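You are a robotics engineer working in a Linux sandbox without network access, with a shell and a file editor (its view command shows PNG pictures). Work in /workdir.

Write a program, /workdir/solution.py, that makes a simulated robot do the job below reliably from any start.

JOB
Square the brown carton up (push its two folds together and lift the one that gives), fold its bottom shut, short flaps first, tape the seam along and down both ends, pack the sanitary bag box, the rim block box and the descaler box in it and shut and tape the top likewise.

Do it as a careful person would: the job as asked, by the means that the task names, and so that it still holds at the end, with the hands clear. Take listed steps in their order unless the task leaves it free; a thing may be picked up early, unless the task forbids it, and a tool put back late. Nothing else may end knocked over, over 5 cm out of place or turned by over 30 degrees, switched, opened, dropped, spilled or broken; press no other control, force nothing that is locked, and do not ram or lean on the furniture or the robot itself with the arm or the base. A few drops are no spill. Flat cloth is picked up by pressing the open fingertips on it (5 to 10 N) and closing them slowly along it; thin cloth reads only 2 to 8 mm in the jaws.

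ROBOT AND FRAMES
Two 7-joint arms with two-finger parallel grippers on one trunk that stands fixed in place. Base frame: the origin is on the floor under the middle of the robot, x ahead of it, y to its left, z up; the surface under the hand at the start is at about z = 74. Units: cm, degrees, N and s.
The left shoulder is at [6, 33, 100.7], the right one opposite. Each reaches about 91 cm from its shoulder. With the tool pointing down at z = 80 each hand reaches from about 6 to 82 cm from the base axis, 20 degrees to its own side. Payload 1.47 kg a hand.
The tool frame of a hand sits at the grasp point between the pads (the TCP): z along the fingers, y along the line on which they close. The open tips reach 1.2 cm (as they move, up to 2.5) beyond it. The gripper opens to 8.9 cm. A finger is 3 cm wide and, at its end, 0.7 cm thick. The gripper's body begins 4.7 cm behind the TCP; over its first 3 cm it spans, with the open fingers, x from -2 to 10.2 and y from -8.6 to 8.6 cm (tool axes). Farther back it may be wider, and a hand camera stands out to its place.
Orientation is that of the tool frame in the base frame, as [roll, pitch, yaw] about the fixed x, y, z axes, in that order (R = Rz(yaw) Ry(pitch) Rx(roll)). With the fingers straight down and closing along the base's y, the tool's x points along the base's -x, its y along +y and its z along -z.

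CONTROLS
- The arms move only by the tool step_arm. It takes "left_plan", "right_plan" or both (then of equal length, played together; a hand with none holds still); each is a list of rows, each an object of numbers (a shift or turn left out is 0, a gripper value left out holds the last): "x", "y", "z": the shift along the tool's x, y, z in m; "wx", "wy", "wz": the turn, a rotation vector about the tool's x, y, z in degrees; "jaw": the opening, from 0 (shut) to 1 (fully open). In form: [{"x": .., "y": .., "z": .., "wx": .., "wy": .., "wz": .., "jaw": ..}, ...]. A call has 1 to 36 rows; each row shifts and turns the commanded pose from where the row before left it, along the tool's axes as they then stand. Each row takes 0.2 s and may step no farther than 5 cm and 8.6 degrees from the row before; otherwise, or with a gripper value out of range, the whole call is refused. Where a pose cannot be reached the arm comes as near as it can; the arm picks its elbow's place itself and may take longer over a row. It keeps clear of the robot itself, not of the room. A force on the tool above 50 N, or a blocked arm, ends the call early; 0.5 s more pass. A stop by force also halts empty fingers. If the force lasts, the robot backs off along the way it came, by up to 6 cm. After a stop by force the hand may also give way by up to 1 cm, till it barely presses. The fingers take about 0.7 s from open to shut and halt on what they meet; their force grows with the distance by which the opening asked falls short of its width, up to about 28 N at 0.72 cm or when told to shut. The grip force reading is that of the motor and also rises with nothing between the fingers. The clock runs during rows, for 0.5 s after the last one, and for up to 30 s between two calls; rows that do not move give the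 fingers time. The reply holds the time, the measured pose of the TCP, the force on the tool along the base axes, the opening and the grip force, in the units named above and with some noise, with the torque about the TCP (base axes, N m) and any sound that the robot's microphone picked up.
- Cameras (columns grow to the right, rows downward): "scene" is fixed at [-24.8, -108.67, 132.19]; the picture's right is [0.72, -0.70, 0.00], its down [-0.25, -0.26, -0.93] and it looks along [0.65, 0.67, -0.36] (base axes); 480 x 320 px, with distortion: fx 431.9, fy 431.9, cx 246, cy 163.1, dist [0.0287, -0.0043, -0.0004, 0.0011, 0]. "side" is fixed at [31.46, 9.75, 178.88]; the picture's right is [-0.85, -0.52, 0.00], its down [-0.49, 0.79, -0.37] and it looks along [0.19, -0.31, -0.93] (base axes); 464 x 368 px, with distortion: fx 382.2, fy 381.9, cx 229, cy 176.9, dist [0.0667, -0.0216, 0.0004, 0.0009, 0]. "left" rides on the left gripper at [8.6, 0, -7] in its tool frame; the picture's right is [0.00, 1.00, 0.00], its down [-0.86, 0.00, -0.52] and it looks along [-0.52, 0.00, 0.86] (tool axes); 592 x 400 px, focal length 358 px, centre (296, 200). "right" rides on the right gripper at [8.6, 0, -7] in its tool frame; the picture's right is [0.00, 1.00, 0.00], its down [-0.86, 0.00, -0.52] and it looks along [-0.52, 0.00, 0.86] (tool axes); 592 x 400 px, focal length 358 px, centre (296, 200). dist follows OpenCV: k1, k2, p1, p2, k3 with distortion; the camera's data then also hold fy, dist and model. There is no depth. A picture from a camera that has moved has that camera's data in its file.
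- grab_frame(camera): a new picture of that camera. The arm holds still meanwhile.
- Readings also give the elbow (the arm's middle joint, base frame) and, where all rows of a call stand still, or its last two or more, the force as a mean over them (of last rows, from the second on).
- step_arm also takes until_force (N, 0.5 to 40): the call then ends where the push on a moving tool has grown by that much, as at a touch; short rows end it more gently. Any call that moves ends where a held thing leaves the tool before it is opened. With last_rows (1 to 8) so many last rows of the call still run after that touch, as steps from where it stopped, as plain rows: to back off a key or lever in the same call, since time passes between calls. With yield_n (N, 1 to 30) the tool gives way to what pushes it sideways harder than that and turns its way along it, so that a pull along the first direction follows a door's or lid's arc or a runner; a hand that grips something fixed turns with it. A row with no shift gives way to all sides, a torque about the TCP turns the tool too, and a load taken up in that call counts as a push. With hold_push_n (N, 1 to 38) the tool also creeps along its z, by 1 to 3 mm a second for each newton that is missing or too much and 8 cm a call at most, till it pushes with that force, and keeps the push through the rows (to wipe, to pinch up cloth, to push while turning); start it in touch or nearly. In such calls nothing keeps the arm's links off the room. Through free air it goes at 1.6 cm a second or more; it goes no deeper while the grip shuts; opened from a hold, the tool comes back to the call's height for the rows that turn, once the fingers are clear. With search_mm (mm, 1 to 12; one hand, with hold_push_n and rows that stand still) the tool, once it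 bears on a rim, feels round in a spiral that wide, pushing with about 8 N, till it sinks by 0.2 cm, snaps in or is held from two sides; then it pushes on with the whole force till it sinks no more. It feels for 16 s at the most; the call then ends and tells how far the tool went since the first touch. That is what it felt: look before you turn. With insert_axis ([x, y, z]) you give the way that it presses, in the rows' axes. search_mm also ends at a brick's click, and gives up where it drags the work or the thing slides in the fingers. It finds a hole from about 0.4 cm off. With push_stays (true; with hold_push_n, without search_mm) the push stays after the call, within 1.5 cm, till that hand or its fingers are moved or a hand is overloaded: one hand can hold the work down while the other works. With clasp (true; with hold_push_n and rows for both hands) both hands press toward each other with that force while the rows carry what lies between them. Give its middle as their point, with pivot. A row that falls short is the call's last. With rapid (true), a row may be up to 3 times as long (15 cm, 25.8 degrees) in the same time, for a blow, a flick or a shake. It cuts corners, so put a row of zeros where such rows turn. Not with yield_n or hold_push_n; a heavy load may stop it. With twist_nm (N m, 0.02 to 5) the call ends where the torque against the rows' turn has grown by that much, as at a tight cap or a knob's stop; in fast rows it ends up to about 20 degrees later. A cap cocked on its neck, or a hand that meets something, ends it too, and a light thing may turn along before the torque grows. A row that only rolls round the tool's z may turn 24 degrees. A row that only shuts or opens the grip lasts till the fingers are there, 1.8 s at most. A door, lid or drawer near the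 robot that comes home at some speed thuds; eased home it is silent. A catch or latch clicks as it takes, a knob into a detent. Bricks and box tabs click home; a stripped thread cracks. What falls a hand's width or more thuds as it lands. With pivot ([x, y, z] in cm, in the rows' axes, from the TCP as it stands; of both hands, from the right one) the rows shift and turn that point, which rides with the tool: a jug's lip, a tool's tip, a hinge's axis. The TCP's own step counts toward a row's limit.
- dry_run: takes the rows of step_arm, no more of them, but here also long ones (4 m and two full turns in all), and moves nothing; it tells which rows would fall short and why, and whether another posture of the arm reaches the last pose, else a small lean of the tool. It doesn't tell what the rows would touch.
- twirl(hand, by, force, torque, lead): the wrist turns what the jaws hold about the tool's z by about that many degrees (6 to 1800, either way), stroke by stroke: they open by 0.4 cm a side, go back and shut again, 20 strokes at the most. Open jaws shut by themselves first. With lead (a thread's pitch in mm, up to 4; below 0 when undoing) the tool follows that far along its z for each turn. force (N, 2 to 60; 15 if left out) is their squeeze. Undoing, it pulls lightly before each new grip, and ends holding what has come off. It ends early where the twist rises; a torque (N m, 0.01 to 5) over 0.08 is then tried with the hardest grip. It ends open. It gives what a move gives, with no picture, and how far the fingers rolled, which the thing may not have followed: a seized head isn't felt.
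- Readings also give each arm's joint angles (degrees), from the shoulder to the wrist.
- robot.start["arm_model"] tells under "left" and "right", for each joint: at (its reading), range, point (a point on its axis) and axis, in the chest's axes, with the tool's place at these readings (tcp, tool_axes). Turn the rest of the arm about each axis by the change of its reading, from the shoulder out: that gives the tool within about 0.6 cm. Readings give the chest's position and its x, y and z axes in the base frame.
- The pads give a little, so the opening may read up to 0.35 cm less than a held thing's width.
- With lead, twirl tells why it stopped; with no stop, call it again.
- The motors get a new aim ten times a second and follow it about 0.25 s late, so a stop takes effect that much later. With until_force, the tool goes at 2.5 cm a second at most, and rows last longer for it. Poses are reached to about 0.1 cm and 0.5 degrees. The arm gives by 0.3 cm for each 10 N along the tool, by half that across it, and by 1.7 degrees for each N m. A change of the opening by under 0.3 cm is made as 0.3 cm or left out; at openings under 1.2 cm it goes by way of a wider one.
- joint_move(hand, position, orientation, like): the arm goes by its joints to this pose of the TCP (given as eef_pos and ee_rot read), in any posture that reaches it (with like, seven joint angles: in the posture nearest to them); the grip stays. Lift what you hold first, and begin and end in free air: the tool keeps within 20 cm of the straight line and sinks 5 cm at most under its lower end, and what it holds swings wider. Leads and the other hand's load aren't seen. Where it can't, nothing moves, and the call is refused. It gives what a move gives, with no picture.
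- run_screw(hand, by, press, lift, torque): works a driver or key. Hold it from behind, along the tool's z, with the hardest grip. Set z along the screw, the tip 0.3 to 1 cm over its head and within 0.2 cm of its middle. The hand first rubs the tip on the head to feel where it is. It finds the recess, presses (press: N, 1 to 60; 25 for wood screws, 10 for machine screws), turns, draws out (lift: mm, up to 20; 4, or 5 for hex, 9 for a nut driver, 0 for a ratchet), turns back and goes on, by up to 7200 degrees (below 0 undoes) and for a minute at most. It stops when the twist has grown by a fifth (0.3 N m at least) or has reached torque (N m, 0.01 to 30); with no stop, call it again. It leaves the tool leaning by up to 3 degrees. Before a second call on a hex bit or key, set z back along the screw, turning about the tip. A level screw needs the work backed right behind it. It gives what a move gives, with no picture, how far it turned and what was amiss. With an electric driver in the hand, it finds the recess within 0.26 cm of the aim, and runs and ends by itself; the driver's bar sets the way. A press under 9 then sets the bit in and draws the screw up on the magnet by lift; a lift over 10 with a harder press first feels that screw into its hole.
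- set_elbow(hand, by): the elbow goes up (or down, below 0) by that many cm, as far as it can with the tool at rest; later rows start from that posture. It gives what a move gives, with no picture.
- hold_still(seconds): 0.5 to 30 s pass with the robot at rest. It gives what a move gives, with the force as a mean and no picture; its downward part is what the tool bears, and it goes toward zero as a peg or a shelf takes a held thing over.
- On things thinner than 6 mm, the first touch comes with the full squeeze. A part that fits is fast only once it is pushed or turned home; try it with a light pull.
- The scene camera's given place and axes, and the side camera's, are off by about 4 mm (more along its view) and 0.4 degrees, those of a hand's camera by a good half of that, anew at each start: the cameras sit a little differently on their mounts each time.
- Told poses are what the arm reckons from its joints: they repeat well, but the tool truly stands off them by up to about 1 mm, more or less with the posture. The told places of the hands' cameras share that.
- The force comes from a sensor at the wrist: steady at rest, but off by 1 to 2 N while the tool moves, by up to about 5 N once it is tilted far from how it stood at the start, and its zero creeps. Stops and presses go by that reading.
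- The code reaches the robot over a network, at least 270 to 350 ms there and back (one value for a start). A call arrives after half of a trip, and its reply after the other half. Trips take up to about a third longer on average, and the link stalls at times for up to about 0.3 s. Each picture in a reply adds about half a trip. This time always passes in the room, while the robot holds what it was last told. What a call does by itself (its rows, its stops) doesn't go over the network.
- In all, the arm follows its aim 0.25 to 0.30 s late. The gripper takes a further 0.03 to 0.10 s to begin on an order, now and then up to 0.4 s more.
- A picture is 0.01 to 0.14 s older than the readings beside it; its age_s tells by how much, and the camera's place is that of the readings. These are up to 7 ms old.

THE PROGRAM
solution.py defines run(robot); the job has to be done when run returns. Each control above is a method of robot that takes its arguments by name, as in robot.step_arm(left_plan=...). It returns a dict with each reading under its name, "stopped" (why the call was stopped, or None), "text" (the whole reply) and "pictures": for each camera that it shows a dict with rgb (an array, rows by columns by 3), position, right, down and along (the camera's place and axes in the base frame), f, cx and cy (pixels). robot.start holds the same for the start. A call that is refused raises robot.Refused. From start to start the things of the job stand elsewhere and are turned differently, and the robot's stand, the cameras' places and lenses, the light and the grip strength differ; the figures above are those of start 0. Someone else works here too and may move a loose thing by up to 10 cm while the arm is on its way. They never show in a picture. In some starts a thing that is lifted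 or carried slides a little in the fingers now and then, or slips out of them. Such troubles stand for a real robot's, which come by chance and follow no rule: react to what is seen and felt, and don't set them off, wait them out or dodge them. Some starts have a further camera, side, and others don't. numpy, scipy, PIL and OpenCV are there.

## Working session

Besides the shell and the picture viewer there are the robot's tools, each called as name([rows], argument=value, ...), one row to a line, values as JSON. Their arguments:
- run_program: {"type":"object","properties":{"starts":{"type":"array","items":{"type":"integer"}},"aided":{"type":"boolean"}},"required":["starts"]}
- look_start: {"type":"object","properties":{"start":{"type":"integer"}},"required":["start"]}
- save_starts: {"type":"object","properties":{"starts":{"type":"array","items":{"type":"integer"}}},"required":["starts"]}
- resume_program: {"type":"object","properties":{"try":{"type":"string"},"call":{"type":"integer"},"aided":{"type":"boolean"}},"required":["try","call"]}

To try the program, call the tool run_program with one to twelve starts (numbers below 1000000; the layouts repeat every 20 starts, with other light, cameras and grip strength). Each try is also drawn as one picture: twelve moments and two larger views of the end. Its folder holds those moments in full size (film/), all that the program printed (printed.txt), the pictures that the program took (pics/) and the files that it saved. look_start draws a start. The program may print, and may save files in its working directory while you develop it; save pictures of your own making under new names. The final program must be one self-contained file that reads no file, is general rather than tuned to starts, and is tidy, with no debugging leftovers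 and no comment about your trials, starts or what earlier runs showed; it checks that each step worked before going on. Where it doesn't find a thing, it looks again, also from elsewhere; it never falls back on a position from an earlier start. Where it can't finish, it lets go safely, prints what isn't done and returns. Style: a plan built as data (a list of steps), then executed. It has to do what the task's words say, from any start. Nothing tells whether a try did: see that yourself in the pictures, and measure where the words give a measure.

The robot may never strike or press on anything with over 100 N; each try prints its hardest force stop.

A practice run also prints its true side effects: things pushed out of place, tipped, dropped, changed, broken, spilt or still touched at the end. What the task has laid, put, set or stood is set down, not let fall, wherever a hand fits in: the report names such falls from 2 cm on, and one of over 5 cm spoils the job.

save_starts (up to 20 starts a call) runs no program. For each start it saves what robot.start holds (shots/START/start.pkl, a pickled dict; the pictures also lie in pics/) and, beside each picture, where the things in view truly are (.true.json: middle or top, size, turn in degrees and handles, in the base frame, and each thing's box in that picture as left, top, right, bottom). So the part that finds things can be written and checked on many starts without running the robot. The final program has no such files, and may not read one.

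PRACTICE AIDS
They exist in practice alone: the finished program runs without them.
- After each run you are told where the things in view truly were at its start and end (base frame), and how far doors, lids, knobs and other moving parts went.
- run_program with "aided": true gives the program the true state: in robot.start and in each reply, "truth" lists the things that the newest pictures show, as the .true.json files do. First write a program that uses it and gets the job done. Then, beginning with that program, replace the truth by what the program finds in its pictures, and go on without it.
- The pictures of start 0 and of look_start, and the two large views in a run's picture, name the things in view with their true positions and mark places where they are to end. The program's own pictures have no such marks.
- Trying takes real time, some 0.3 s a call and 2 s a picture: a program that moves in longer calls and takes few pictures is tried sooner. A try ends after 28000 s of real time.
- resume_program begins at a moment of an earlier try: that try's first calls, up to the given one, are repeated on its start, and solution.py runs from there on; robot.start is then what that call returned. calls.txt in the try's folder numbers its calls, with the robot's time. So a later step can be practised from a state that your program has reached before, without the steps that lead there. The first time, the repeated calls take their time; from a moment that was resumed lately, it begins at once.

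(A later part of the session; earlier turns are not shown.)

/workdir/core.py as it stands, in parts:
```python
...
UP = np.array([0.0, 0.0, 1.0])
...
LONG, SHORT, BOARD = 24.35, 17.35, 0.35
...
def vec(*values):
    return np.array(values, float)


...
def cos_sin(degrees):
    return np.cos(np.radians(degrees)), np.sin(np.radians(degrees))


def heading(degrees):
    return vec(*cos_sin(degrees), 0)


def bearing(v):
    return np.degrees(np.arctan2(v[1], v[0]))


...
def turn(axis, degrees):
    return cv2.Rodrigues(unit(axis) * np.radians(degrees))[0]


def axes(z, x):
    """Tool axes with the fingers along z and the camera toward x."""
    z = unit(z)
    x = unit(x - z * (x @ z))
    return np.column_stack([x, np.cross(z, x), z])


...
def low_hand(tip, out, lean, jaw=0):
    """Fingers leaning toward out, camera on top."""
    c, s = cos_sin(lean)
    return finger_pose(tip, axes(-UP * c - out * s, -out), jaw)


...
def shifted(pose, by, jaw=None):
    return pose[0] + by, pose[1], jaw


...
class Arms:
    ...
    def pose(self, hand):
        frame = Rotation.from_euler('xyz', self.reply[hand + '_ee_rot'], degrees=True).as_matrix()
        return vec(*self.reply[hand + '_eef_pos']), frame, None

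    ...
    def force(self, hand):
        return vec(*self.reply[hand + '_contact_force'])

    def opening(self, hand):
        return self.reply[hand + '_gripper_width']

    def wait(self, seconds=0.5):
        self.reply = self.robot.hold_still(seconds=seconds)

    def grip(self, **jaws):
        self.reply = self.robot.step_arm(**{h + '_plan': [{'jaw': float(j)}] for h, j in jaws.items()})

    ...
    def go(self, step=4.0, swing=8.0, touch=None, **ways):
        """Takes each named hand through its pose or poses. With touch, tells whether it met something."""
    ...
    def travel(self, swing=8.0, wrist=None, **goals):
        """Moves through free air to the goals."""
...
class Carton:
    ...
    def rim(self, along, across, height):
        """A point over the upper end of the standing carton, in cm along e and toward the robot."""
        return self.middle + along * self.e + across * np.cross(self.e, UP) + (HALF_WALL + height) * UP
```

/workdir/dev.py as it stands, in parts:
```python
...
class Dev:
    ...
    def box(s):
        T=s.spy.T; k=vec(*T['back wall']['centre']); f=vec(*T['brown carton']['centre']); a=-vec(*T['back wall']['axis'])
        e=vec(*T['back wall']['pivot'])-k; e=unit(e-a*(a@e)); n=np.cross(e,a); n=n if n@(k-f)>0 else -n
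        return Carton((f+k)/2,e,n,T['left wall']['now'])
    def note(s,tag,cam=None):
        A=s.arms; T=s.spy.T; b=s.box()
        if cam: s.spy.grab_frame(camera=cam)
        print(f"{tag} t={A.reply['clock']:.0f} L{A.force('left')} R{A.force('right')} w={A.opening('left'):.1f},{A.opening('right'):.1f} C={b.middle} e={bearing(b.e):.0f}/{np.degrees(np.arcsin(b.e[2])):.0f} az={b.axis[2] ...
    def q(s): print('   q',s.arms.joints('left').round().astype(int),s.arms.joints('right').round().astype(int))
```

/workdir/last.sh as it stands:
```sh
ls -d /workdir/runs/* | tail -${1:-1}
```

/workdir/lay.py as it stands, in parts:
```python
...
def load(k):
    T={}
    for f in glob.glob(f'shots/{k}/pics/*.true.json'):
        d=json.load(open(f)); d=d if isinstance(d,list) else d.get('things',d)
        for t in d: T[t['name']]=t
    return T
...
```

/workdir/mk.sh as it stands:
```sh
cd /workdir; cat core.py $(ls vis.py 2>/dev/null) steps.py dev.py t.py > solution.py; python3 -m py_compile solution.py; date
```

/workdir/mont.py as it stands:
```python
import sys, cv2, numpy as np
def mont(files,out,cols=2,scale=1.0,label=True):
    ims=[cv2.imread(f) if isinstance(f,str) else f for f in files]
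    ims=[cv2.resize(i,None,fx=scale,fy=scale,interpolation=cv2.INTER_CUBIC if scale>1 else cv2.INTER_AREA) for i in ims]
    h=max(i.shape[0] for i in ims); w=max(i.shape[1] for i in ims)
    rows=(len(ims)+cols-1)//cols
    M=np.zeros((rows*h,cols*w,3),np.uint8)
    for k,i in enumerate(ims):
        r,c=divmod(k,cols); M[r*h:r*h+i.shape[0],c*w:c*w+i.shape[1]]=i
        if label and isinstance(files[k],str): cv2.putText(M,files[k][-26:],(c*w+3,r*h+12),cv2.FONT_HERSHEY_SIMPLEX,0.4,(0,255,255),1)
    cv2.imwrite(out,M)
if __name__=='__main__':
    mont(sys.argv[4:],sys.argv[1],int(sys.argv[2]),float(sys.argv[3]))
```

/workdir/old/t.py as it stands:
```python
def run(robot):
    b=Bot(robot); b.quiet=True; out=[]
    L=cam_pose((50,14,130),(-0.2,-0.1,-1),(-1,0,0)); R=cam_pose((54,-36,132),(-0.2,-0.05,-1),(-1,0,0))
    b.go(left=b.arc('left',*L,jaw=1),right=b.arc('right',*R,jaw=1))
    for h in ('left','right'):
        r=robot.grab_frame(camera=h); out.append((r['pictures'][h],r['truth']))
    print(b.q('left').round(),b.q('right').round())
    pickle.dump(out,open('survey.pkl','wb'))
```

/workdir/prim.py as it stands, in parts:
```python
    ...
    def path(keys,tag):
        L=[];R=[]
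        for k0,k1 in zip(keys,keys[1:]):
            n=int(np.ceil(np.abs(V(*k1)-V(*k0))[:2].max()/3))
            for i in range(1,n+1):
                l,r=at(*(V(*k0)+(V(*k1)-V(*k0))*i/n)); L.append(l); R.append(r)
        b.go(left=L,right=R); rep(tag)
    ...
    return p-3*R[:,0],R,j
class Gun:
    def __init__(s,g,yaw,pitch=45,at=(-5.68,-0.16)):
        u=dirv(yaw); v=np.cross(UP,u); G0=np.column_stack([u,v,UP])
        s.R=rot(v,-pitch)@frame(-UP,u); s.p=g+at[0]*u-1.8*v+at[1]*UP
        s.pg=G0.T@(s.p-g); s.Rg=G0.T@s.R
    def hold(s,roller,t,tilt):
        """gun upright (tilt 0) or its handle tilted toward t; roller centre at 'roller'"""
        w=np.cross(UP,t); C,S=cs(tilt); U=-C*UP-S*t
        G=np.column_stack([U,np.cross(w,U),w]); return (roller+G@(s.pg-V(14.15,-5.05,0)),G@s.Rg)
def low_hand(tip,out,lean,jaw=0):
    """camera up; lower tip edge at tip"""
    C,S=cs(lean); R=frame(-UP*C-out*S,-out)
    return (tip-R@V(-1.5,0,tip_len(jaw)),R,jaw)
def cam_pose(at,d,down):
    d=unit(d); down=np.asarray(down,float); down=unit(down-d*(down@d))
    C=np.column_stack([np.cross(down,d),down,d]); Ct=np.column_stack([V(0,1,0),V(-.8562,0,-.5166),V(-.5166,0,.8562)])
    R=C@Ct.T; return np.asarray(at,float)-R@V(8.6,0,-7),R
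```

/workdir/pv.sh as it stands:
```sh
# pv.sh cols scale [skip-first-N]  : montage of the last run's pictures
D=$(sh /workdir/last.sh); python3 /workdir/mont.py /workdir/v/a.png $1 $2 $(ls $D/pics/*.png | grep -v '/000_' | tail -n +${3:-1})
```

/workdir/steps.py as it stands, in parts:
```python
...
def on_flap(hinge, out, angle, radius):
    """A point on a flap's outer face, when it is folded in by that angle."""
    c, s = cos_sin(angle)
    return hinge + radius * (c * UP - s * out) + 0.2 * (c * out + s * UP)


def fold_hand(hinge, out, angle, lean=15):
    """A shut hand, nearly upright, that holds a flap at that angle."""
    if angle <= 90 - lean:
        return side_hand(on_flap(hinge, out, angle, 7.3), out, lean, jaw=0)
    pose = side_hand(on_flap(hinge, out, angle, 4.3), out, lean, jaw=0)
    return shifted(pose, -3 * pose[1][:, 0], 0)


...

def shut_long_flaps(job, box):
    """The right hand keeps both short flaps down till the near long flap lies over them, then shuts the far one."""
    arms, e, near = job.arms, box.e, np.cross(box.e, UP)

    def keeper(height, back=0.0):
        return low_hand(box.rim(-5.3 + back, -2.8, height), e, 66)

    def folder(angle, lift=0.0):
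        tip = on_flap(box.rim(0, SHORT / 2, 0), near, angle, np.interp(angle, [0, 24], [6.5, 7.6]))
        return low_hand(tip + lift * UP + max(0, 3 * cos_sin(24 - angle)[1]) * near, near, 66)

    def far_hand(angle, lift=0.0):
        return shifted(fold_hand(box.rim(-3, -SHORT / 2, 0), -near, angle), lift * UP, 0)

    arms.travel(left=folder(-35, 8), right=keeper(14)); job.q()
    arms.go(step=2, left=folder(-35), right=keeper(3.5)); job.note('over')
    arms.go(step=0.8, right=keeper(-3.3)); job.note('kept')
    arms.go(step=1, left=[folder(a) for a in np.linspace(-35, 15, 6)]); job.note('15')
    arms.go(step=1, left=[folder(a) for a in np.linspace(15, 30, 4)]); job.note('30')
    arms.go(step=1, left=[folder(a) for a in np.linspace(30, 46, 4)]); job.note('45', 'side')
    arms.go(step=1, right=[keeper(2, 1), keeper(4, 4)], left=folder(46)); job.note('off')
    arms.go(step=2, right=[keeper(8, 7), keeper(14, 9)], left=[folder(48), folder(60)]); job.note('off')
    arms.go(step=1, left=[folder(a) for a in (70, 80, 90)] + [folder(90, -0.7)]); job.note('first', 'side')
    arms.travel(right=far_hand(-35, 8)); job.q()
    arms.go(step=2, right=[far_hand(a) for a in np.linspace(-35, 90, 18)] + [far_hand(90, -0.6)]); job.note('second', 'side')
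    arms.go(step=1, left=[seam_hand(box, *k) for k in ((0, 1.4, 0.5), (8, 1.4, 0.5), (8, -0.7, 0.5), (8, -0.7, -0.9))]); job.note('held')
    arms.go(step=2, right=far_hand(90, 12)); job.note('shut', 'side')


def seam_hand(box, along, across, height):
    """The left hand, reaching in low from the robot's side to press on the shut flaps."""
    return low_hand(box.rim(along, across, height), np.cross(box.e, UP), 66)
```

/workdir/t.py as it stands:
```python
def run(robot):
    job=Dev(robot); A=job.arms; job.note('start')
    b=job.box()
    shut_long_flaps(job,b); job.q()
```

```bash
cd /workdir
python3 - <<'E'
s=open('steps.py').read()
a=s.index("def shut_long_flaps"); b=s.index("def seam_hand")
new='''def shut_long_flaps(job, box, spread=0.0):
    """The right hand keeps both short flaps down till the left has turned the near long flap over them."""
    arms, e, near = job.arms, box.e, np.cross(box.e, UP)

    def keeper(height, back=0.0):
        return low_hand(box.rim(-5.3 + back, -2.8, height), e, 66)

    def pincher(angle, back=0.0, jaw=None):
        up = turn(e, -angle) @ UP
        frame = axes(e - 0.2 * up, up)
        return box.rim(-11.6, SHORT / 2, 0) + 6.8 * up - back * frame[:, 2], frame, jaw

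    def far_hand(angle, lift=0.0):
        return shifted(fold_hand(box.rim(-5, -SHORT / 2, 0), -near, angle), lift * UP, 0)

    def near_hand(angle, lift=0.0):
        return low_hand(on_flap(box.rim(6, SHORT / 2, 0), near, angle, 7.5) + lift * UP, near, 66)

    arms.travel(left=shifted(pincher(-spread, 6), 5 * UP, 0.6), right=keeper(14)); job.q()
    arms.go(step=2, left=[pincher(-spread, 5), pincher(-spread)], right=keeper(3.5)); job.note('over')
    arms.grip(left=0)
    arms.go(step=0.8, right=keeper(-1.8)); job.note('kept', 'side')
    arms.go(swing=5, left=[pincher(a) for a in np.linspace(-spread, 45, 10)]); job.note('45', 'side'); print(arms.reply['left_ft_torque'])
    arms.go(step=1.5, right=[keeper(2, 1), keeper(4, 4), keeper(8, 7), keeper(14, 9)]); job.note('off')
    arms.go(swing=5, left=[pincher(a) for a in (50, 55, 60)]); job.note('60')
    arms.travel(right=far_hand(-spread - 20, 8)); job.q()
    arms.go(step=2, right=[far_hand(a) for a in np.linspace(-spread - 20, 45, 10)]); job.note('far 45')
    arms.go(step=1.5, right=[far_hand(a) for a in np.linspace(45, 90, 7)] + [far_hand(90, -0.8)]); job.note('far 90', 'side')
    arms.grip(left=0.3)
    arms.go(step=2, left=[pincher(55, 4), shifted(pincher(50, 7), 8 * UP)]); job.note('left off')
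    arms.travel(left=near_hand(10, 6)); job.q()
    arms.go(step=1.5, left=[near_hand(a) for a in np.linspace(10, 85, 10)]); job.note('near 85')
    arms.go(step=0.8, left=[seam_hand(box, *k) for k in ((8, 0.2, 0.6), (8, -0.7, 0.6), (8, -0.7, -0.8))]); job.note('held')
    arms.go(step=2, right=far_hand(90, 12)); job.note('shut', 'side')


'''
s=s[:a]+new+s[b:]
open('steps.py','w').write(s)
E
python3 - <<'E'
import sys; sys.path.insert(0,'/workdir')
exec(open('/workdir/core.py').read())
e=heading(240); print(turn(e,-45)@UP, np.cross(e,UP))
E
sh mk.sh
```

```text
[ 0.61237244 -0.35355339  0.70710678] [-0.8660254  0.5        0.       ]
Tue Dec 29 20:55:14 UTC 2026
```

resume_program(try="041_start1", call=52, aided=true)

```text
start 1: the program ran to its end; ended at 178 s after 22 calls; force stops 0; side effects: stock carton back bottom is still touched; stock carton front bottom is still touched; picture: runs/043_start1/film.png
truly, at the start (base frame, cm): brown carton middle [47.6, -11.6, 74.2], turned -108.0 degrees; sanitary bag box middle [58.8, 11.9, 75.4], turned 88.0 degrees; brown carton inside top [43.4, -10.2, 82.8], turned -108.0 degrees; rim block box middle [33.9, 16.1, 76.0], turned 83.0 degrees; descaler box middle [44.2, 9.6, 76.3], turned 77.0 degrees; brown carton left bottom flap middle [40.2, -5.4, 74.9], turned to 0.0 degrees (shut 90.0, open 0.0); brown carton back wall middle [42.4, -27.7, 75.2], turned to 178.0 degrees (shut 90.0, open 0.0); brown carton left wall middle [48.7, -8.2, 74.9], turned to 2.0 degrees (shut 90.0, open 0.0); brown carton back bottom flap middle [33.4, -24.8, 75.2], turned to 0.0 degrees (shut 90.0, open 0.0); brown carton back top flap middle [51.3, -30.6, 75.2], turned to 0.0 degrees (shut 90.0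, open 0.0); brown carton front bottom flap middle [38.7, -8.7, 74.2], turned to 0.0 degrees (shut 90.0, open 0.0); brown carton left top flap middle [57.3, -11.0, 74.9], turned to 0.0 degrees (shut 90.0, open 0.0); brown carton front top flap middle [56.6, -14.5, 74.2], turned to 0.0 degrees (shut 90.0, open 0.0); red tape gun middle [50.7, -53.5, 76.9], turned -4.0 degrees
truly, at the end (base frame, cm): brown carton middle [37.9, -16.1, 87.6], turned -122.0 degrees; sanitary bag box middle [58.8, 11.9, 75.4], turned 88.0 degrees; brown carton inside top [45.2, -20.8, 92.1], turned -122.0 degrees; rim block box middle [33.9, 16.1, 76.0], turned 83.0 degrees; descaler box middle [44.2, 9.6, 76.3], turned 77.0 degrees; brown carton right bottom flap middle [41.0, -27.8, 92.3], turned to 90.0 degrees (shut 90.0, open 0.0); brown carton right wall middle [38.5, -31.3, 87.6], turned to 87.8 degrees (shut 90.0, open 0.0); brown carton front bottom flap middle [41.6, -18.4, 92.9], turned to 87.4 degrees (shut 90.0, open 0.0); brown carton back bottom flap middle [48.6, -23.6, 92.7], turned to 90.3 degrees (shut 90.0, open 0.0); brown carton back wall middle [52.2, -26.0, 87.6], turned to 92.2 degrees (shut 90.0, open 0.0); brown carton left bottom flap middle [49.2, -14.3, 92.3], turned to 90.0 degrees (shut 90.0, open 0.0); brown carton right top flap middle [38.5, -31.3, 78.6], turned to 0.2 degrees (shut 90.0, open 0.0); brown carton front top flap middle [37.9, -16.1, 78.3], turned to -0.5 degrees (shut 90.0, open 0.0); brown carton back top flap middle [52.0, -25.8, 78.3], turned to 3.9 degrees (shut 90.0, open 0.0); brown carton left wall middle [51.6, -10.8, 87.6], turned to 87.8 degrees (shut 90.0, open 0.0); brown carton left top flap middle [51.6, -10.8, 78.6],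 turned to -0.1 degrees (shut 90.0, open 0.0)
truly, parts that move: brown carton left bottom flap turns from 90 (shut) to 0 (open) degrees: 0 at the start, 0 to 102.9 on the way, 90 at the end; brown carton back wall turns from 90 (shut) to 0 (open) degrees: 178 at the start, 91.2 to 178 on the way, 92.2 at the end; brown carton left wall turns from 90 (shut) to 0 (open) degrees: 2 at the start, 2 to 88.8 on the way, 87.8 at the end; brown carton back bottom flap turns from 90 (shut) to 0 (open) degrees: 0 at the start, -1 to 90.3 on the way, 90.3 at the end; brown carton back top flap turns from 90 (shut) to 0 (open) degrees: 0 at the start, 0 to 3.9 on the way, 3.9 at the end; brown carton front bottom flap turns from 90 (shut) to 0 (open) degrees: 0 at the start, -0.1 to 87.4 on the way, 87.4 at the end; brown carton left top flap turns from 90 (shut) to 0 (open) degrees: 0 at the start, -0.1 to 0 on the way, -0.1 at the end; brown carton front top flap turns from 90 (shut) to 0 (open) degrees: 0 at the start, -0.5 to 2.5 on the way, -0.5 at the end
start t=127 L[ 0.2  0.  -0.6] R[ 0.2 -0.5  0.1] w=0.0,0.0 C=[ 45.  -21.   87.6] e=-121/0 az=-1.00 th=88 b:69,70,0,-1 t:0,0,1,0 
   q [ -27   30   51  102   55   83 -118] [ 70 -56 -58 150   8  17 -60]
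over t=136 L[ 0.3  0.1 -0.4] R[1.  0.2 0.7] w=5.3,0.0 C=[ 45.  -21.   87.6] e=-121/0 az=-1.00 th=88 b:69,70,0,-1 t:0,0,1,0 
kept t=140 L[ 0.3  0.1 -0.4] R[1.  0.2 3.8] w=0.4,0.0 C=[ 45.  -21.1  87.6] e=-122/0 az=-1.00 th=88 b:102,97,0,-1 t:0,0,1,0 
45 t=143 L[-0.4  0.7  2.5] R[1.3 0.6 2.8] w=0.4,0.0 C=[ 45.  -21.1  87.6] e=-122/0 az=-1.00 th=88 b:102,97,44,-1 t:0,0,1,0 
[-0.15, -0.1, -0.08]
off t=148 L[0.4 0.7 2.8] R[1.  0.3 0.5] w=0.4,0.0 C=[ 45.  -21.1  87.6] e=-122/0 az=-1.00 th=88 b:88,85,44,-1 t:0,0,1,0 
60 t=149 L[0.1 2.1 3.5] R[0.9 0.4 0.5] w=0.4,0.0 C=[ 45.  -21.1  87.6] e=-122/0 az=-1.00 th=88 b:89,86,59,-1 t:0,0,0,0 
   q [ -4  54  39  79  49  86 -60] [ 38  36 -59  58  37 113  24]
far 45 t=157 L[-2.7  2.1  2.6] R[ 1.9 -1.9  5.1] w=0.4,0.0 C=[ 44.5 -20.9  87.6] e=-123/0 az=-1.00 th=89 b:88,87,60,40 t:0,0,2,0 
far 90 t=159 L[ 0.9 -1.   2.4] R[-3.6 -2.2 14.8] w=0.4,0.0 C=[ 44.8 -21.1  87.6] e=-123/0 az=-1.00 th=88 b:90,90,59,90 t:0,0,1,1 
left off t=163 L[ 0.   0.1 -0.9] R[-1.1 -1.6 13.6] w=2.7,0.0 C=[ 45.  -20.9  87.6] e=-123/0 az=-1.00 th=88 b:90,90,33,90 t:0,0,0,2 
   q [-27 -41  84 126 -16   2  62] [ 75  22 -72 106  30  81  26]
near 85 t=172 L[-1.7  0.5  3.4] R[ 0.8 -2.  12.6] w=0.0,0.0 C=[ 45.  -21.   87.6] e=-123/0 az=-1.00 th=88 b:90,90,85,90 t:0,0,0,3 
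held t=175 L[-1.1  1.7 14.4] R[ 1.4 -2.4 12.5] w=0.0,0.0 C=[ 45.  -21.   87.6] e=-123/0 az=-1.00 th=88 b:90,90,87,90 t:0,0,0,3 
shut t=177 L[-0.3  0.8 14.3] R[ 0.   0.  -0.3] w=0.0,0.0 C=[ 45.  -21.1  87.6] e=-123/0 az=-1.00 th=88 b:90,90,87,90 t:0,0,0,3 
   q [-56 -59 107 114  -9 -10  70] [ 74  19 -74  88  26  99  31]
```

```bash
cd /workdir
cat lay.py | head -30; python3 lay.py | cut -c1-200; tail -2 runs/043_start1/calls.txt
```

```text
import json,glob,numpy as np,cv2
np.set_printoptions(precision=1,suppress=True)
def load(k):
    T={}
    for f in glob.glob(f'shots/{k}/pics/*.true.json'):
        d=json.load(open(f)); d=d if isinstance(d,list) else d.get('things',d)
        for t in d: T[t['name']]=t
    return T
def rect(c,yaw,a,b):
    u=np.array([np.cos(np.radians(yaw)),np.sin(np.radians(yaw))]); v=np.array([-u[1],u[0]]); return [np.array(c[:2])+u*i+v*j for i,j in ((a[0],b[0]),(a[1],b[0]),(a[1],b[1]),(a[0],b[1]))]
if __name__=='__main__':
  M=np.full((4*260,5*300,3),255,np.uint8)
  for k in range(20):
    T=load(k); r,c=divmod(k,5); P=lambda p:(int(c*300+120-p[1]*2.6),int(r*260+250-p[0]*3+0)) if 0 else (int(c*300+105-p[1]*2.6),int(r*260+245-p[0]*2.6))
    def poly(q,col): cv2.polylines(M,[np.array([P(p) for p in q])],True,col,1,cv2.LINE_AA)
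    t=T['brown carton']; poly(rect(t['centre'],t['yaw'],(-12,29),(-13.6,13.6)),(0,80,160)); poly(rect(t['centre'],t['yaw'],(-15,-12),(-3.2,3.2)),(0,0,0)); poly(rect(t['centre'],t['yaw'],(29,32),(-3.2,3.2)),(0,0,0))
    for n,col in (('sanitary bag box',(200,0,255)),('rim block box',(255,0,0)),('descaler box',(0,160,0))):
        if n in T: g=T[n]; s=g['size']; poly(rect(g['centre'],g['yaw'],(-s[0]/2,s[0]/2),(-s[1]/2,s[1]/2)),col)
    if 'red tape gun' in T:
        g=T['red tape gun']; poly(rect(g['centre'],g['yaw'],(-15.3,-2.3),(-2.8,-.8)),(0,0,255)); cv2.circle(M,P(rect(g['centre'],g['yaw'],(3.65,0),(.8,0))[0]),14,(0,0,255),1); cv2.circle(M,P(rect(g['centre'],g['yaw'],(14.15,0),(-5.05,0))[0]),3,(0,0,0),-1)
    for s in (33,-33): cv2.circle(M,P((6,s)),16,(128,128,128),1)
    cv2.putText(M,str(k),(c*300+5,r*260+20),0,0.6,(0,0,0),1)
  cv2.imwrite('v/a.png',M)
73 177.0 s step_arm
74 177.3 s grab_frameTraceback (most recent call last):
  File "/workdir/lay.py", line 16, in <module>
    t=T['brown carton']; poly(rect(t['centre'],t['yaw'],(-12,29),(-13.6,13.6)),(0,80,160)); poly(rect(t['centre'],t['yaw'],(-15,-12),(-3.2,3.2)),(0,0,0)); poly(rect(t['centre'],t['yaw'],(29,32),(-3.2,3.2)),(0,0,0))
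      ~^^^^^^^^^^^^^^^^
KeyError: 'brown carton'
```

```bash
cd /workdir; ls shots | head -30 | tr '\n' ' '; ls shots/0 shots/0/* | head; ls pics | head -5; ls pics | wc -l
```

```text
0 1 10 11 12 13 14 15 16 17 18 19 2 3 4 5 6 7 8 9 shots/0/start.pkl

shots/0:
pics
start.pkl

shots/0/pics:
000_left.json
000_left.png
000_left.true.json
0
```

```bash
cd /workdir; python3 - <<'E'
from lay import *
for k in range(20):
    T=load(k)
    if 'brown carton' not in T: print(k,'no carton',[n for n in T if 'carton' in n][:3]); continue
    t=T['brown carton']; e=np.array([np.cos(np.radians(t['yaw'])),np.sin(np.radians(t['yaw']))]); m=np.array(t['centre'][:2])+8.5*e
    f=lambda n:(f"{np.array(T[n]['centre'][:2]).round().astype(int)}{T[n]['yaw']:.0f}" if n in T else '?')
    print(k,m.round().astype(int),round(t['yaw']),'gun',f('red tape gun'),'P',f('sanitary bag box'),'B',f('rim block box'),'G',f('descaler box'))
E
```

```text
0 [ 50 -26] -81 gun ? P [64 14]-170 B [40 13]-159 G [52 14]-100
1 [ 45 -20] -108 gun [ 51 -54]-4 P [59 12]88 B [34 16]83 G [44 10]77
2 [ 40 -15] -90 gun ? P [52 19]-90 B [30 16]-4 G [43 23]-23
3 [ 42 -22] -88 gun [ 47 -52]6 P [55 10]135 B [28 13]157 G [40  9]-140
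4 [ 40 -24] -84 gun ? P [52 10]-178 B [28 12]111 G [39 17]-73
5 [ 48 -23] -83 gun [ 51 -49]-5 P [59 17]-6 B [34 13]166 G [45 19]-89
6 [ 46 -25] -90 gun ? P [59  6]23 B [33 12]-24 G [45  6]-51
7 [ 48 -20] -92 gun ? P [60 12]-22 B [35 10]139 G [47  8]-169
8 [ 50 -15] -90 gun ? P [63 23]-14 B [43 17]-95 G [52 18]-90
9 [ 41 -29] -101 gun ? P [60  5]159 B [34  7]123 G [48  4]-96
10 [ 50 -25] -90 gun ? P [61  5]-121 B [40 10]-54 G [52  8]-90
11 [ 49 -25] -67 gun ? P [54  9]-66 B [30 13]-18 G [42 15]-173
12 [ 46 -10] -90 gun ? P [56 24]-90 B [35 19]-103 G [48 21]-54
13 [ 46 -30] -90 gun ? P [60  6]-143 B [33  3]46 G [47  0]-132
14 [ 38 -18] -82 gun ? P [54 20]-136 B [31 17]-96 G [41 21]-34
15 [ 46 -30] -90 gun ? P [58 -1]-40 B [38  3]-113 G [46  3]-90
16 [ 51 -22] -53 gun ? P [63  9]-72 B [38  9]109 G [50 11]111
17 [ 41 -24] -90 gun [ 46 -53]0 P [52 14]-90 B [34  8]82 G [42 13]-90
18 [ 45 -22] -95 gun ? P [60  9]154 B [34 10]-61 G [47  8]-71
19 no carton ['brown carton inside', 'brown carton back wall', 'brown carton back top flap']
```

```bash
cd /workdir; python3 - <<'E'
s=open('core.py').read()
s+='''

class Gun:
    """The tape gun in its own axes: from handle to roller, to its left, and up as it lies."""

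    ROLLER, HUB = vec(14.15, -5.05, 0), vec(3.65, 0.8, 2.8)

    def __init__(self, middle, yaw):
        self.middle, self.yaw = middle, yaw
        c, s = cos_sin(44)
        self.grasp = vec(-5.2, -1.8, 0.3), axes(vec(s, 0, -c), vec(1, 0, 0))

    def lying(self, lift=0.0, back=0.0, jaw=None):
        """The hand's pose at the gun's place on the table."""
        lie = turn(UP, self.yaw)
        frame = lie @ self.grasp[1]
        return self.middle + lie @ self.grasp[0] + lift * UP - back * frame[:, 2], frame, jaw

    def rolling(self, roller, way, tilt):
        """The hand's pose with the roller at that point and the handle tilted from upright along the way."""
        side = np.cross(UP, way)
        ahead = turn(side, tilt) @ -UP
        stand = np.column_stack([ahead, np.cross(side, ahead), side])
        return roller + stand @ (self.grasp[0] - self.ROLLER), stand @ self.grasp[1], None
'''
open('core.py','w').write(s)
s=open('steps.py').read()
s+='''

def take_gun(job, gun):
    arms = job.arms
    arms.travel(right=gun.lying(12, 8, 0.55), wrist=-40); job.q()
    arms.go(step=2, right=[gun.lying(1, 7), gun.lying()])
    arms.grip(right=0); job.note('gripped')
    arms.laden.add('right')
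    arms.go(step=1.5, right=gun.lying(5))
    arms.go(step=3, right=gun.lying(24)); job.note('lifted', 'right')


def tape_seam(job, box, gun):
    """Rolls the tape up the far end, along the seam and down the near end, and cuts it there."""
    arms = job.arms

    def roll(*keys, step=0.7):
        arms.go(step=step, swing=4, right=[gun.rolling(box.rim(s, 0, z), box.e, tilt) for s, z, tilt in keys])
        job.roller(box, gun, keys[-1])

    arms.go(step=3, swing=5, right=gun.rolling(box.rim(-4, -14, 7), box.e, 25)); job.q()
    arms.go(step=0.5, left=seam_hand(box, 8, -0.5, -1.1))
    roll((-16, 5, 12), (-15.5, -6.4, 6), step=2.5); job.q(); job.f0 = arms.force('right')
    roll((-13.6, -6.4, 6), (-11.8, -6.2, 6))
    roll((-11.8, -3, 8))
    roll((-11.9, -0.4, 8))
    roll((-12.9, 0.85, 8), (-12.5, 1.65, 8), (-11.5, 1.65, 8), (-11, 0.9, 8))
    roll((-6, 0.85, 8))
    roll((-1, 0.85, 8))
    arms.go(step=1.2, left=[seam_hand(box, *k) for k in ((8, -0.5, 1.6), (4, 5.5, 1.6), (4, 5.5, -0.9))]); job.note('moved')
    roll((5, 0.95, 28))
    roll((11.5, 1.05, 45))
    roll((13.2, 1.0, 52), (14.2, 0.4, 58), (14, -0.8, 60), (12.3, -1.1, 60))
    roll((12.1, -3.5, 60))
    roll((12.1, -6.2, 60))
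    roll((12.2, -6.2, 50), (12.4, -6.2, 42))
    roll((16, -5.5, 42), (16, 4, 42), step=1.5)
    arms.go(step=2, left=seam_hand(box, 4, 9, 7))


def put_gun_back(job, gun):
    arms = job.arms
    arms.go(step=3, swing=5, right=gun.lying(20)); job.q()
    arms.go(step=3, right=gun.lying(3))
    arms.go(step=0.5, right=gun.lying()); job.note('down')
    arms.laden.discard('right')
    arms.grip(right=0.5)
    arms.go(step=2, right=[gun.lying(1, 7), gun.lying(14, 9)])
'''
open('steps.py','w').write(s)
s=open('dev.py').read()
s+='''    def roller(s,box,gun,key):
        A=s.arms; p,R,_=A.pose('right'); x=p+R@gun.grasp[1].T@(gun.ROLLER-gun.grasp[0])-box.rim(0,0,0); B=np.array([box.e,np.cross(box.e,UP),UP]); f=A.force('right')-(s.f0 if not isinstance(s.f0,dict) else 0); b=s.box()
        print(key,'at',B@x,'F',B@f,'L',A.force('left')[2],'box',B@(b.middle-box.middle),round(bearing(b.e)-bearing(box.e)),s.spy.T['front bottom flap']['now'],s.spy.T['front top flap']['now'],A.sounds[7:])
    def gun(s):
        t=s.spy.T['red tape gun']; return Gun(vec(*t['centre']),t['yaw'])
    def inhand(s,gun):
        A=s.arms; cc=[]
        for k in range(2):
            A.wait(); p,R,_=A.pose('right'); t=s.spy.T['red tape gun']; cc.append((R.T@(vec(*t['centre'])-p),R.T@(vec(*t['handles'][0])-p)))
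        c,h=np.mean(cc,0); d=c-h; pitch=np.degrees(np.arctan2(d[2],d[0])); co,si=cos_sin(pitch); F=axes(vec(si,0,-co),vec(1,0,0)); gun.grasp=(-F@c,F); print('in hand',round(pitch,1),gun.grasp[0].round(2),A.opening('right'))
'''
open('dev.py','w').write(s)
E
cat > t.py <<'E'
def run(robot):
    job=Dev(robot); A=job.arms; job.note('start'); b=job.box()
    A.aim['left']=(A.aim['left'][0]-0.8*UP,A.aim['left'][1],None)
    A.go(left=seam_hand(b,8,-0.5,-0.8))
    g=Gun(vec(50.7,-53.5,76.9),-4)
    take_gun(job,g); job.inhand(g); job.spy.grab_frame(camera='scene')
    tape_seam(job,b,g); job.spy.grab_frame(camera='side')
    job.spy.grab_frame(camera='right'); job.inhand(g)
    put_gun_back(job,g); job.note('end','scene')
E
python3 - <<'E'
exec(open('/workdir/core.py').read())
e=heading(240); g=Gun(vec(0,0,0),0); side=np.cross(UP,e); print(turn(side,30)@-UP, -e*.5)
E
sh mk.sh
```

```text
[ 0.25       0.4330127 -0.8660254] [ 0.25       0.4330127 -0.       ]
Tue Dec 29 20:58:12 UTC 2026
```

resume_program(try="043_start1", call=74, aided=true)

```text
start 1: the program ran to its end; ended at 264 s after 40 calls; force stops 0; side effects: none; picture: runs/044_start1/film.png
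truly, at the start (base frame, cm): brown carton middle [47.6, -11.6, 74.2], turned -108.0 degrees; sanitary bag box middle [58.8, 11.9, 75.4], turned 88.0 degrees; brown carton inside top [43.4, -10.2, 82.8], turned -108.0 degrees; rim block box middle [33.9, 16.1, 76.0], turned 83.0 degrees; descaler box middle [44.2, 9.6, 76.3], turned 77.0 degrees; brown carton left bottom flap middle [40.2, -5.4, 74.9], turned to 0.0 degrees (shut 90.0, open 0.0); brown carton back wall middle [42.4, -27.7, 75.2], turned to 178.0 degrees (shut 90.0, open 0.0); brown carton left wall middle [48.7, -8.2, 74.9], turned to 2.0 degrees (shut 90.0, open 0.0); brown carton back bottom flap middle [33.4, -24.8, 75.2], turned to 0.0 degrees (shut 90.0, open 0.0); brown carton back top flap middle [51.3, -30.6, 75.2], turned to 0.0 degrees (shut 90.0, open 0.0); brown carton front bottom flap middle [38.7, -8.7, 74.2], turned to 0.0 degrees (shut 90.0, open 0.0); brown carton left top flap middle [57.3, -11.0, 74.9], turned to 0.0 degrees (shut 90.0, open 0.0); brown carton front top flap middle [56.6, -14.5, 74.2], turned to 0.0 degrees (shut 90.0, open 0.0); red tape gun middle [50.7, -53.5, 76.9], turned -4.0 degrees
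truly, at the end (base frame, cm): brown carton middle [37.0, -15.6, 87.6], turned -121.0 degrees; sanitary bag box middle [58.8, 11.9, 75.4], turned 88.0 degrees; brown carton inside top [44.4, -20.1, 92.1], turned -121.0 degrees; rim block box middle [33.9, 16.1, 76.0], turned 83.0 degrees; descaler box middle [44.2, 9.6, 76.3], turned 77.0 degrees; brown carton front bottom flap middle [40.7, -17.8, 92.7], turned to 90.0 degrees (shut 90.0, open 0.0); brown carton right bottom flap middle [40.4, -27.2, 92.3], turned to 90.0 degrees (shut 90.0, open 0.0); brown carton back bottom flap middle [47.9, -22.9, 92.7], turned to 90.2 degrees (shut 90.0, open 0.0); brown carton left bottom flap middle [48.2, -13.5, 92.3], turned to 90.0 degrees (shut 90.0, open 0.0); brown carton right wall middle [38.0, -30.8, 87.6], turned to 87.8 degrees (shut 90.0, open 0.0); brown carton back wall middle [51.6, -25.1, 87.6], turned to 92.2 degrees (shut 90.0, open 0.0); brown carton left wall middle [50.6, -9.9, 87.6], turned to 87.8 degrees (shut 90.0, open 0.0); brown carton front top flap middle [37.1, -15.6, 78.3], turned to 1.4 degrees (shut 90.0, open 0.0); red tape gun middle [50.7, -53.3, 76.9], turned -4.0 degrees; brown carton right top flap middle [38.0, -30.8, 78.7], turned to 0.2 degrees (shut 90.0, open 0.0); brown carton left top flap middle [50.6, -9.9, 78.7], turned to -0.1 degrees (shut 90.0, open 0.0)
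truly, parts that move: brown carton left bottom flap turns from 90 (shut) to 0 (open) degrees: 0 at the start, 0 to 102.9 on the way, 90 at the end; brown carton back wall turns from 90 (shut) to 0 (open) degrees: 178 at the start, 91.2 to 178 on the way, 92.2 at the end; brown carton left wall turns from 90 (shut) to 0 (open) degrees: 2 at the start, 2 to 88.8 on the way, 87.8 at the end; brown carton back bottom flap turns from 90 (shut) to 0 (open) degrees: 0 at the start, -1 to 90.3 on the way, 90.2 at the end; brown carton back top flap turns from 90 (shut) to 0 (open) degrees: 0 at the start, 0 to 3.9 on the way, 1.3 at the end; brown carton front bottom flap turns from 90 (shut) to 0 (open) degrees: 0 at the start, -0.1 to 90 on the way, 90 at the end; brown carton left top flap turns from 90 (shut) to 0 (open) degrees: 0 at the start, -0.1 to 0 on the way, -0.1 at the end; brown carton front top flap turns from 90 (shut) to 0 (open) degrees: 0 at the start, -0.5 to 2.6 on the way, 1.4 at the end
start t=179 L[-0.4  0.9 14.4] R[ 0.   0.  -0.2] w=0.0,0.0 C=[ 45.  -21.1  87.6] e=-123/0 az=-1.00 th=88 b:90,90,87,90 t:0,0,0,3 
   q [-57 -56 108 116 -11 -13  69] [ 24 -73 -74 158 -77  37  11]
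gripped t=188 L[ 0.6  0.7 17.1] R[0.4 0.2 0.5] w=0.0,2.2 C=[ 44.6 -20.8  87.6] e=-123/0 az=-1.00 th=88 b:90,90,87,90 t:0,0,2,0 
lifted t=192 L[ 1.2  0.1 16.9] R[-0.1  0.2 -3.7] w=0.0,2.2 C=[ 44.8 -20.8  87.6] e=-123/0 az=-1.00 th=88 b:90,90,87,90 t:0,0,2,1 
in hand 44.9 [-5.3 -1.8  0.2] 2.2
   q [-57 -56 108 116 -11 -13  69] [ 150  -54 -106   24   -8  133   50]
(-15.5, -6.4, 6) at [-15.7   0.1  -6.2] F [-0.4 -0.3 -4.1] L 19.8 box [0.  0.5 0. ] 0 87.3 2.5 
   q [-57 -56 108 116 -11 -14  69] [ 160  -55 -108   57   -6  106   73]
(-11.8, -6.2, 6) at [-13.2   0.1  -5.9] F [-6.4  0.6 -0.1] L 20.9 box [0.  0.5 0.1] 0 87.3 2.5 
(-11.8, -3, 8) at [-13.    0.1  -2.7] F [-6.1  0.2 -1. ] L 21.0 box [0.2 0.5 0.1] 0 87.4 2.4 rip
(-11.9, -0.4, 8) at [-13.   -0.   -0.1] F [-4.9  0.1  0.1] L 21.0 box [0.2 0.5 0.2] 1 87.4 2.4 rip
(-11, 0.9, 8) at [-11.4   0.1   1.5] F [-0.8  0.2  8.2] L 20.4 box [0.  0.5 0. ] 0 89.9 2.3 rip
(-6, 0.85, 8) at [-6.4  0.1  1.5] F [-1.1  0.3 10. ] L 20.3 box [0.  0.5 0. ] 0 89.8 2.3 rip
(-1, 0.85, 8) at [-1.4  0.2  1.5] F [-1.3 -0.2 10.7] L 20.3 box [0.  0.5 0. ] 0 89.8 2.3 rip, rip
moved t=222 L[-0.9  2.2 18.1] R[1.6 0.6 6.8] w=0.0,2.2 C=[ 44.8 -20.9  87.6] e=-123/0 az=-1.00 th=88 b:90,90,89,90 t:0,0,1,2 
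(5, 0.95, 28) at [4.6 0.1 1.4] F [-0.9  0.1  6.7] L 18.5 box [0.  0.3 0. ] 0 90.0 0.9 rip, rip, rip
(11.5, 1.05, 45) at [11.3  0.1  1.3] F [ 0.  -0.4  4.5] L 18.5 box [0.  0.3 0. ] 0 90.0 0.9 rip, rip, rip
(12.3, -1.1, 60) at [13.   0.  -1.6] F [ 8.5 -0.3  1. ] L 18.5 box [-0.4  0.3  0. ] 1 90.0 0.2 rip
(12.1, -3.5, 60) at [12.7 -0.1 -4. ] F [7.9 0.  0.7] L 18.5 box [-0.3  0.3  0. ] 1 90.0 0.2 rip
(12.1, -6.2, 60) at [12.7 -0.  -6.7] F [8.1 0.3 1. ] L 18.6 box [-0.4  0.3  0. ] 1 90.0 0.2 
(12.4, -6.2, 42) at [12.9  0.1 -6.2] F [10.4  0.3  3.6] L 18.2 box [-0.4  0.3  0. ] 2 90.0 0.2 
(16, 4, 42) at [15.8  0.1  4.2] F [-0.1 -0.  -0.2] L 18.3 box [-0.4  0.3  0. ] 2 90.0 0.3 snap
in hand 46.7 [-5.3 -1.7  0.2] 2.2
   q [-29 -44  87 136 -12 -10  60] [ 41 -82 -74 150 -88  47  22]
down t=259 L[ 0.2  0.1 -0.6] R[-0.1  0.2 -2.9] w=0.0,2.2 C=[ 44.3 -20.4  87.6] e=-122/0 az=-1.00 th=88 b:90,90,90,90 t:0,0,1,1 
end t=264 L[ 0.3  0.4 -0.4] R[0.2 0.2 0.1] w=0.0,4.5 C=[ 44.3 -20.4  87.6] e=-122/0 az=-1.00 th=88 b:90,90,90,90 t:0,0,1,1
```

```bash
cd /workdir
sh pv.sh 3 0.9 11; tail -1 runs/044_start1/calls.txt; ls runs/044_start1/pics | tail -12
```

```text
114 264.1 s grab_frame
102_scene.json
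102_scene.png
110_right.json
110_right.png
113_scene.json
113_scene.png
136_side.json
136_side.png
137_right.json
137_right.png
146_scene.json
146_scene.pngTraceback (most recent call last):
  File "/workdir/mont.py", line 13, in <module>
    mont(sys.argv[4:],sys.argv[1],int(sys.argv[2]),float(sys.argv[3]))
    ~~~~^^^^^^^^^^^^^^^^^^^^^^^^^^^^^^^^^^^^^^^^^^^^^^^^^^^^^^^^^^^^^^
  File "/workdir/mont.py", line 5, in mont
    h=max(i.shape[0] for i in ims); w=max(i.shape[1] for i in ims)
ValueError: max() iterable argument is empty
```

View /workdir/v/a.png

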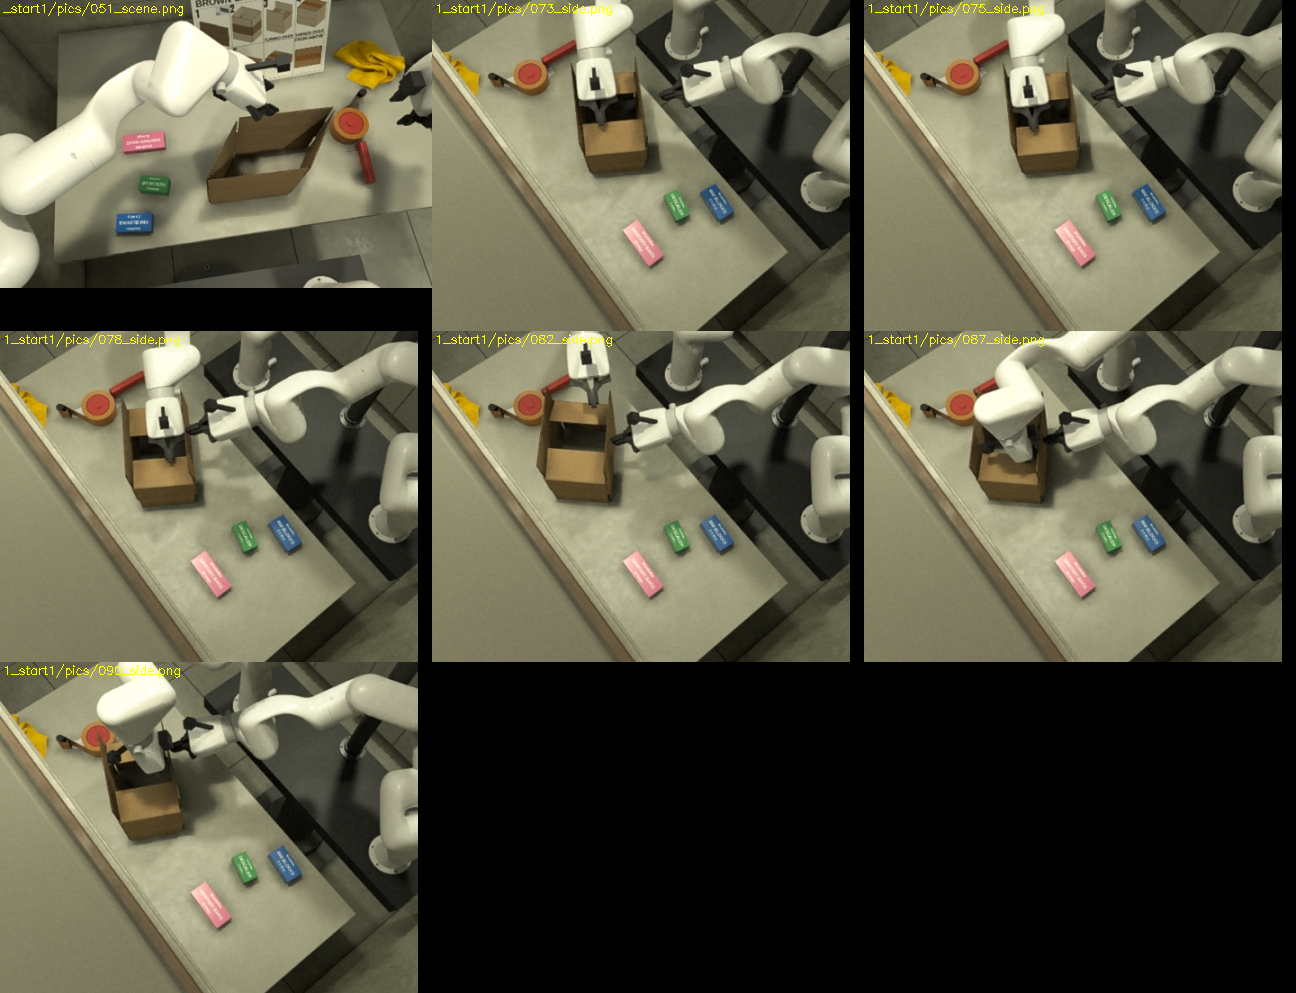

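```bash
cd /workdir; cat > pv.sh <<'E'
# pv.sh cols scale N : montage of the last N pictures of the last run
rm -f /workdir/v/a.png; D=$(sh /workdir/last.sh); python3 /workdir/mont.py /workdir/v/a.png $1 $2 $(ls $D/pics/*.png | grep -v '/000_' | tail -n ${3:-6})
E
cd runs/044_start1/pics; python3 /workdir/mont.py /workdir/v/a.png 2 1 110_right.png 136_side.png 137_right.png 146_scene.png
```

```text
(no output)
```

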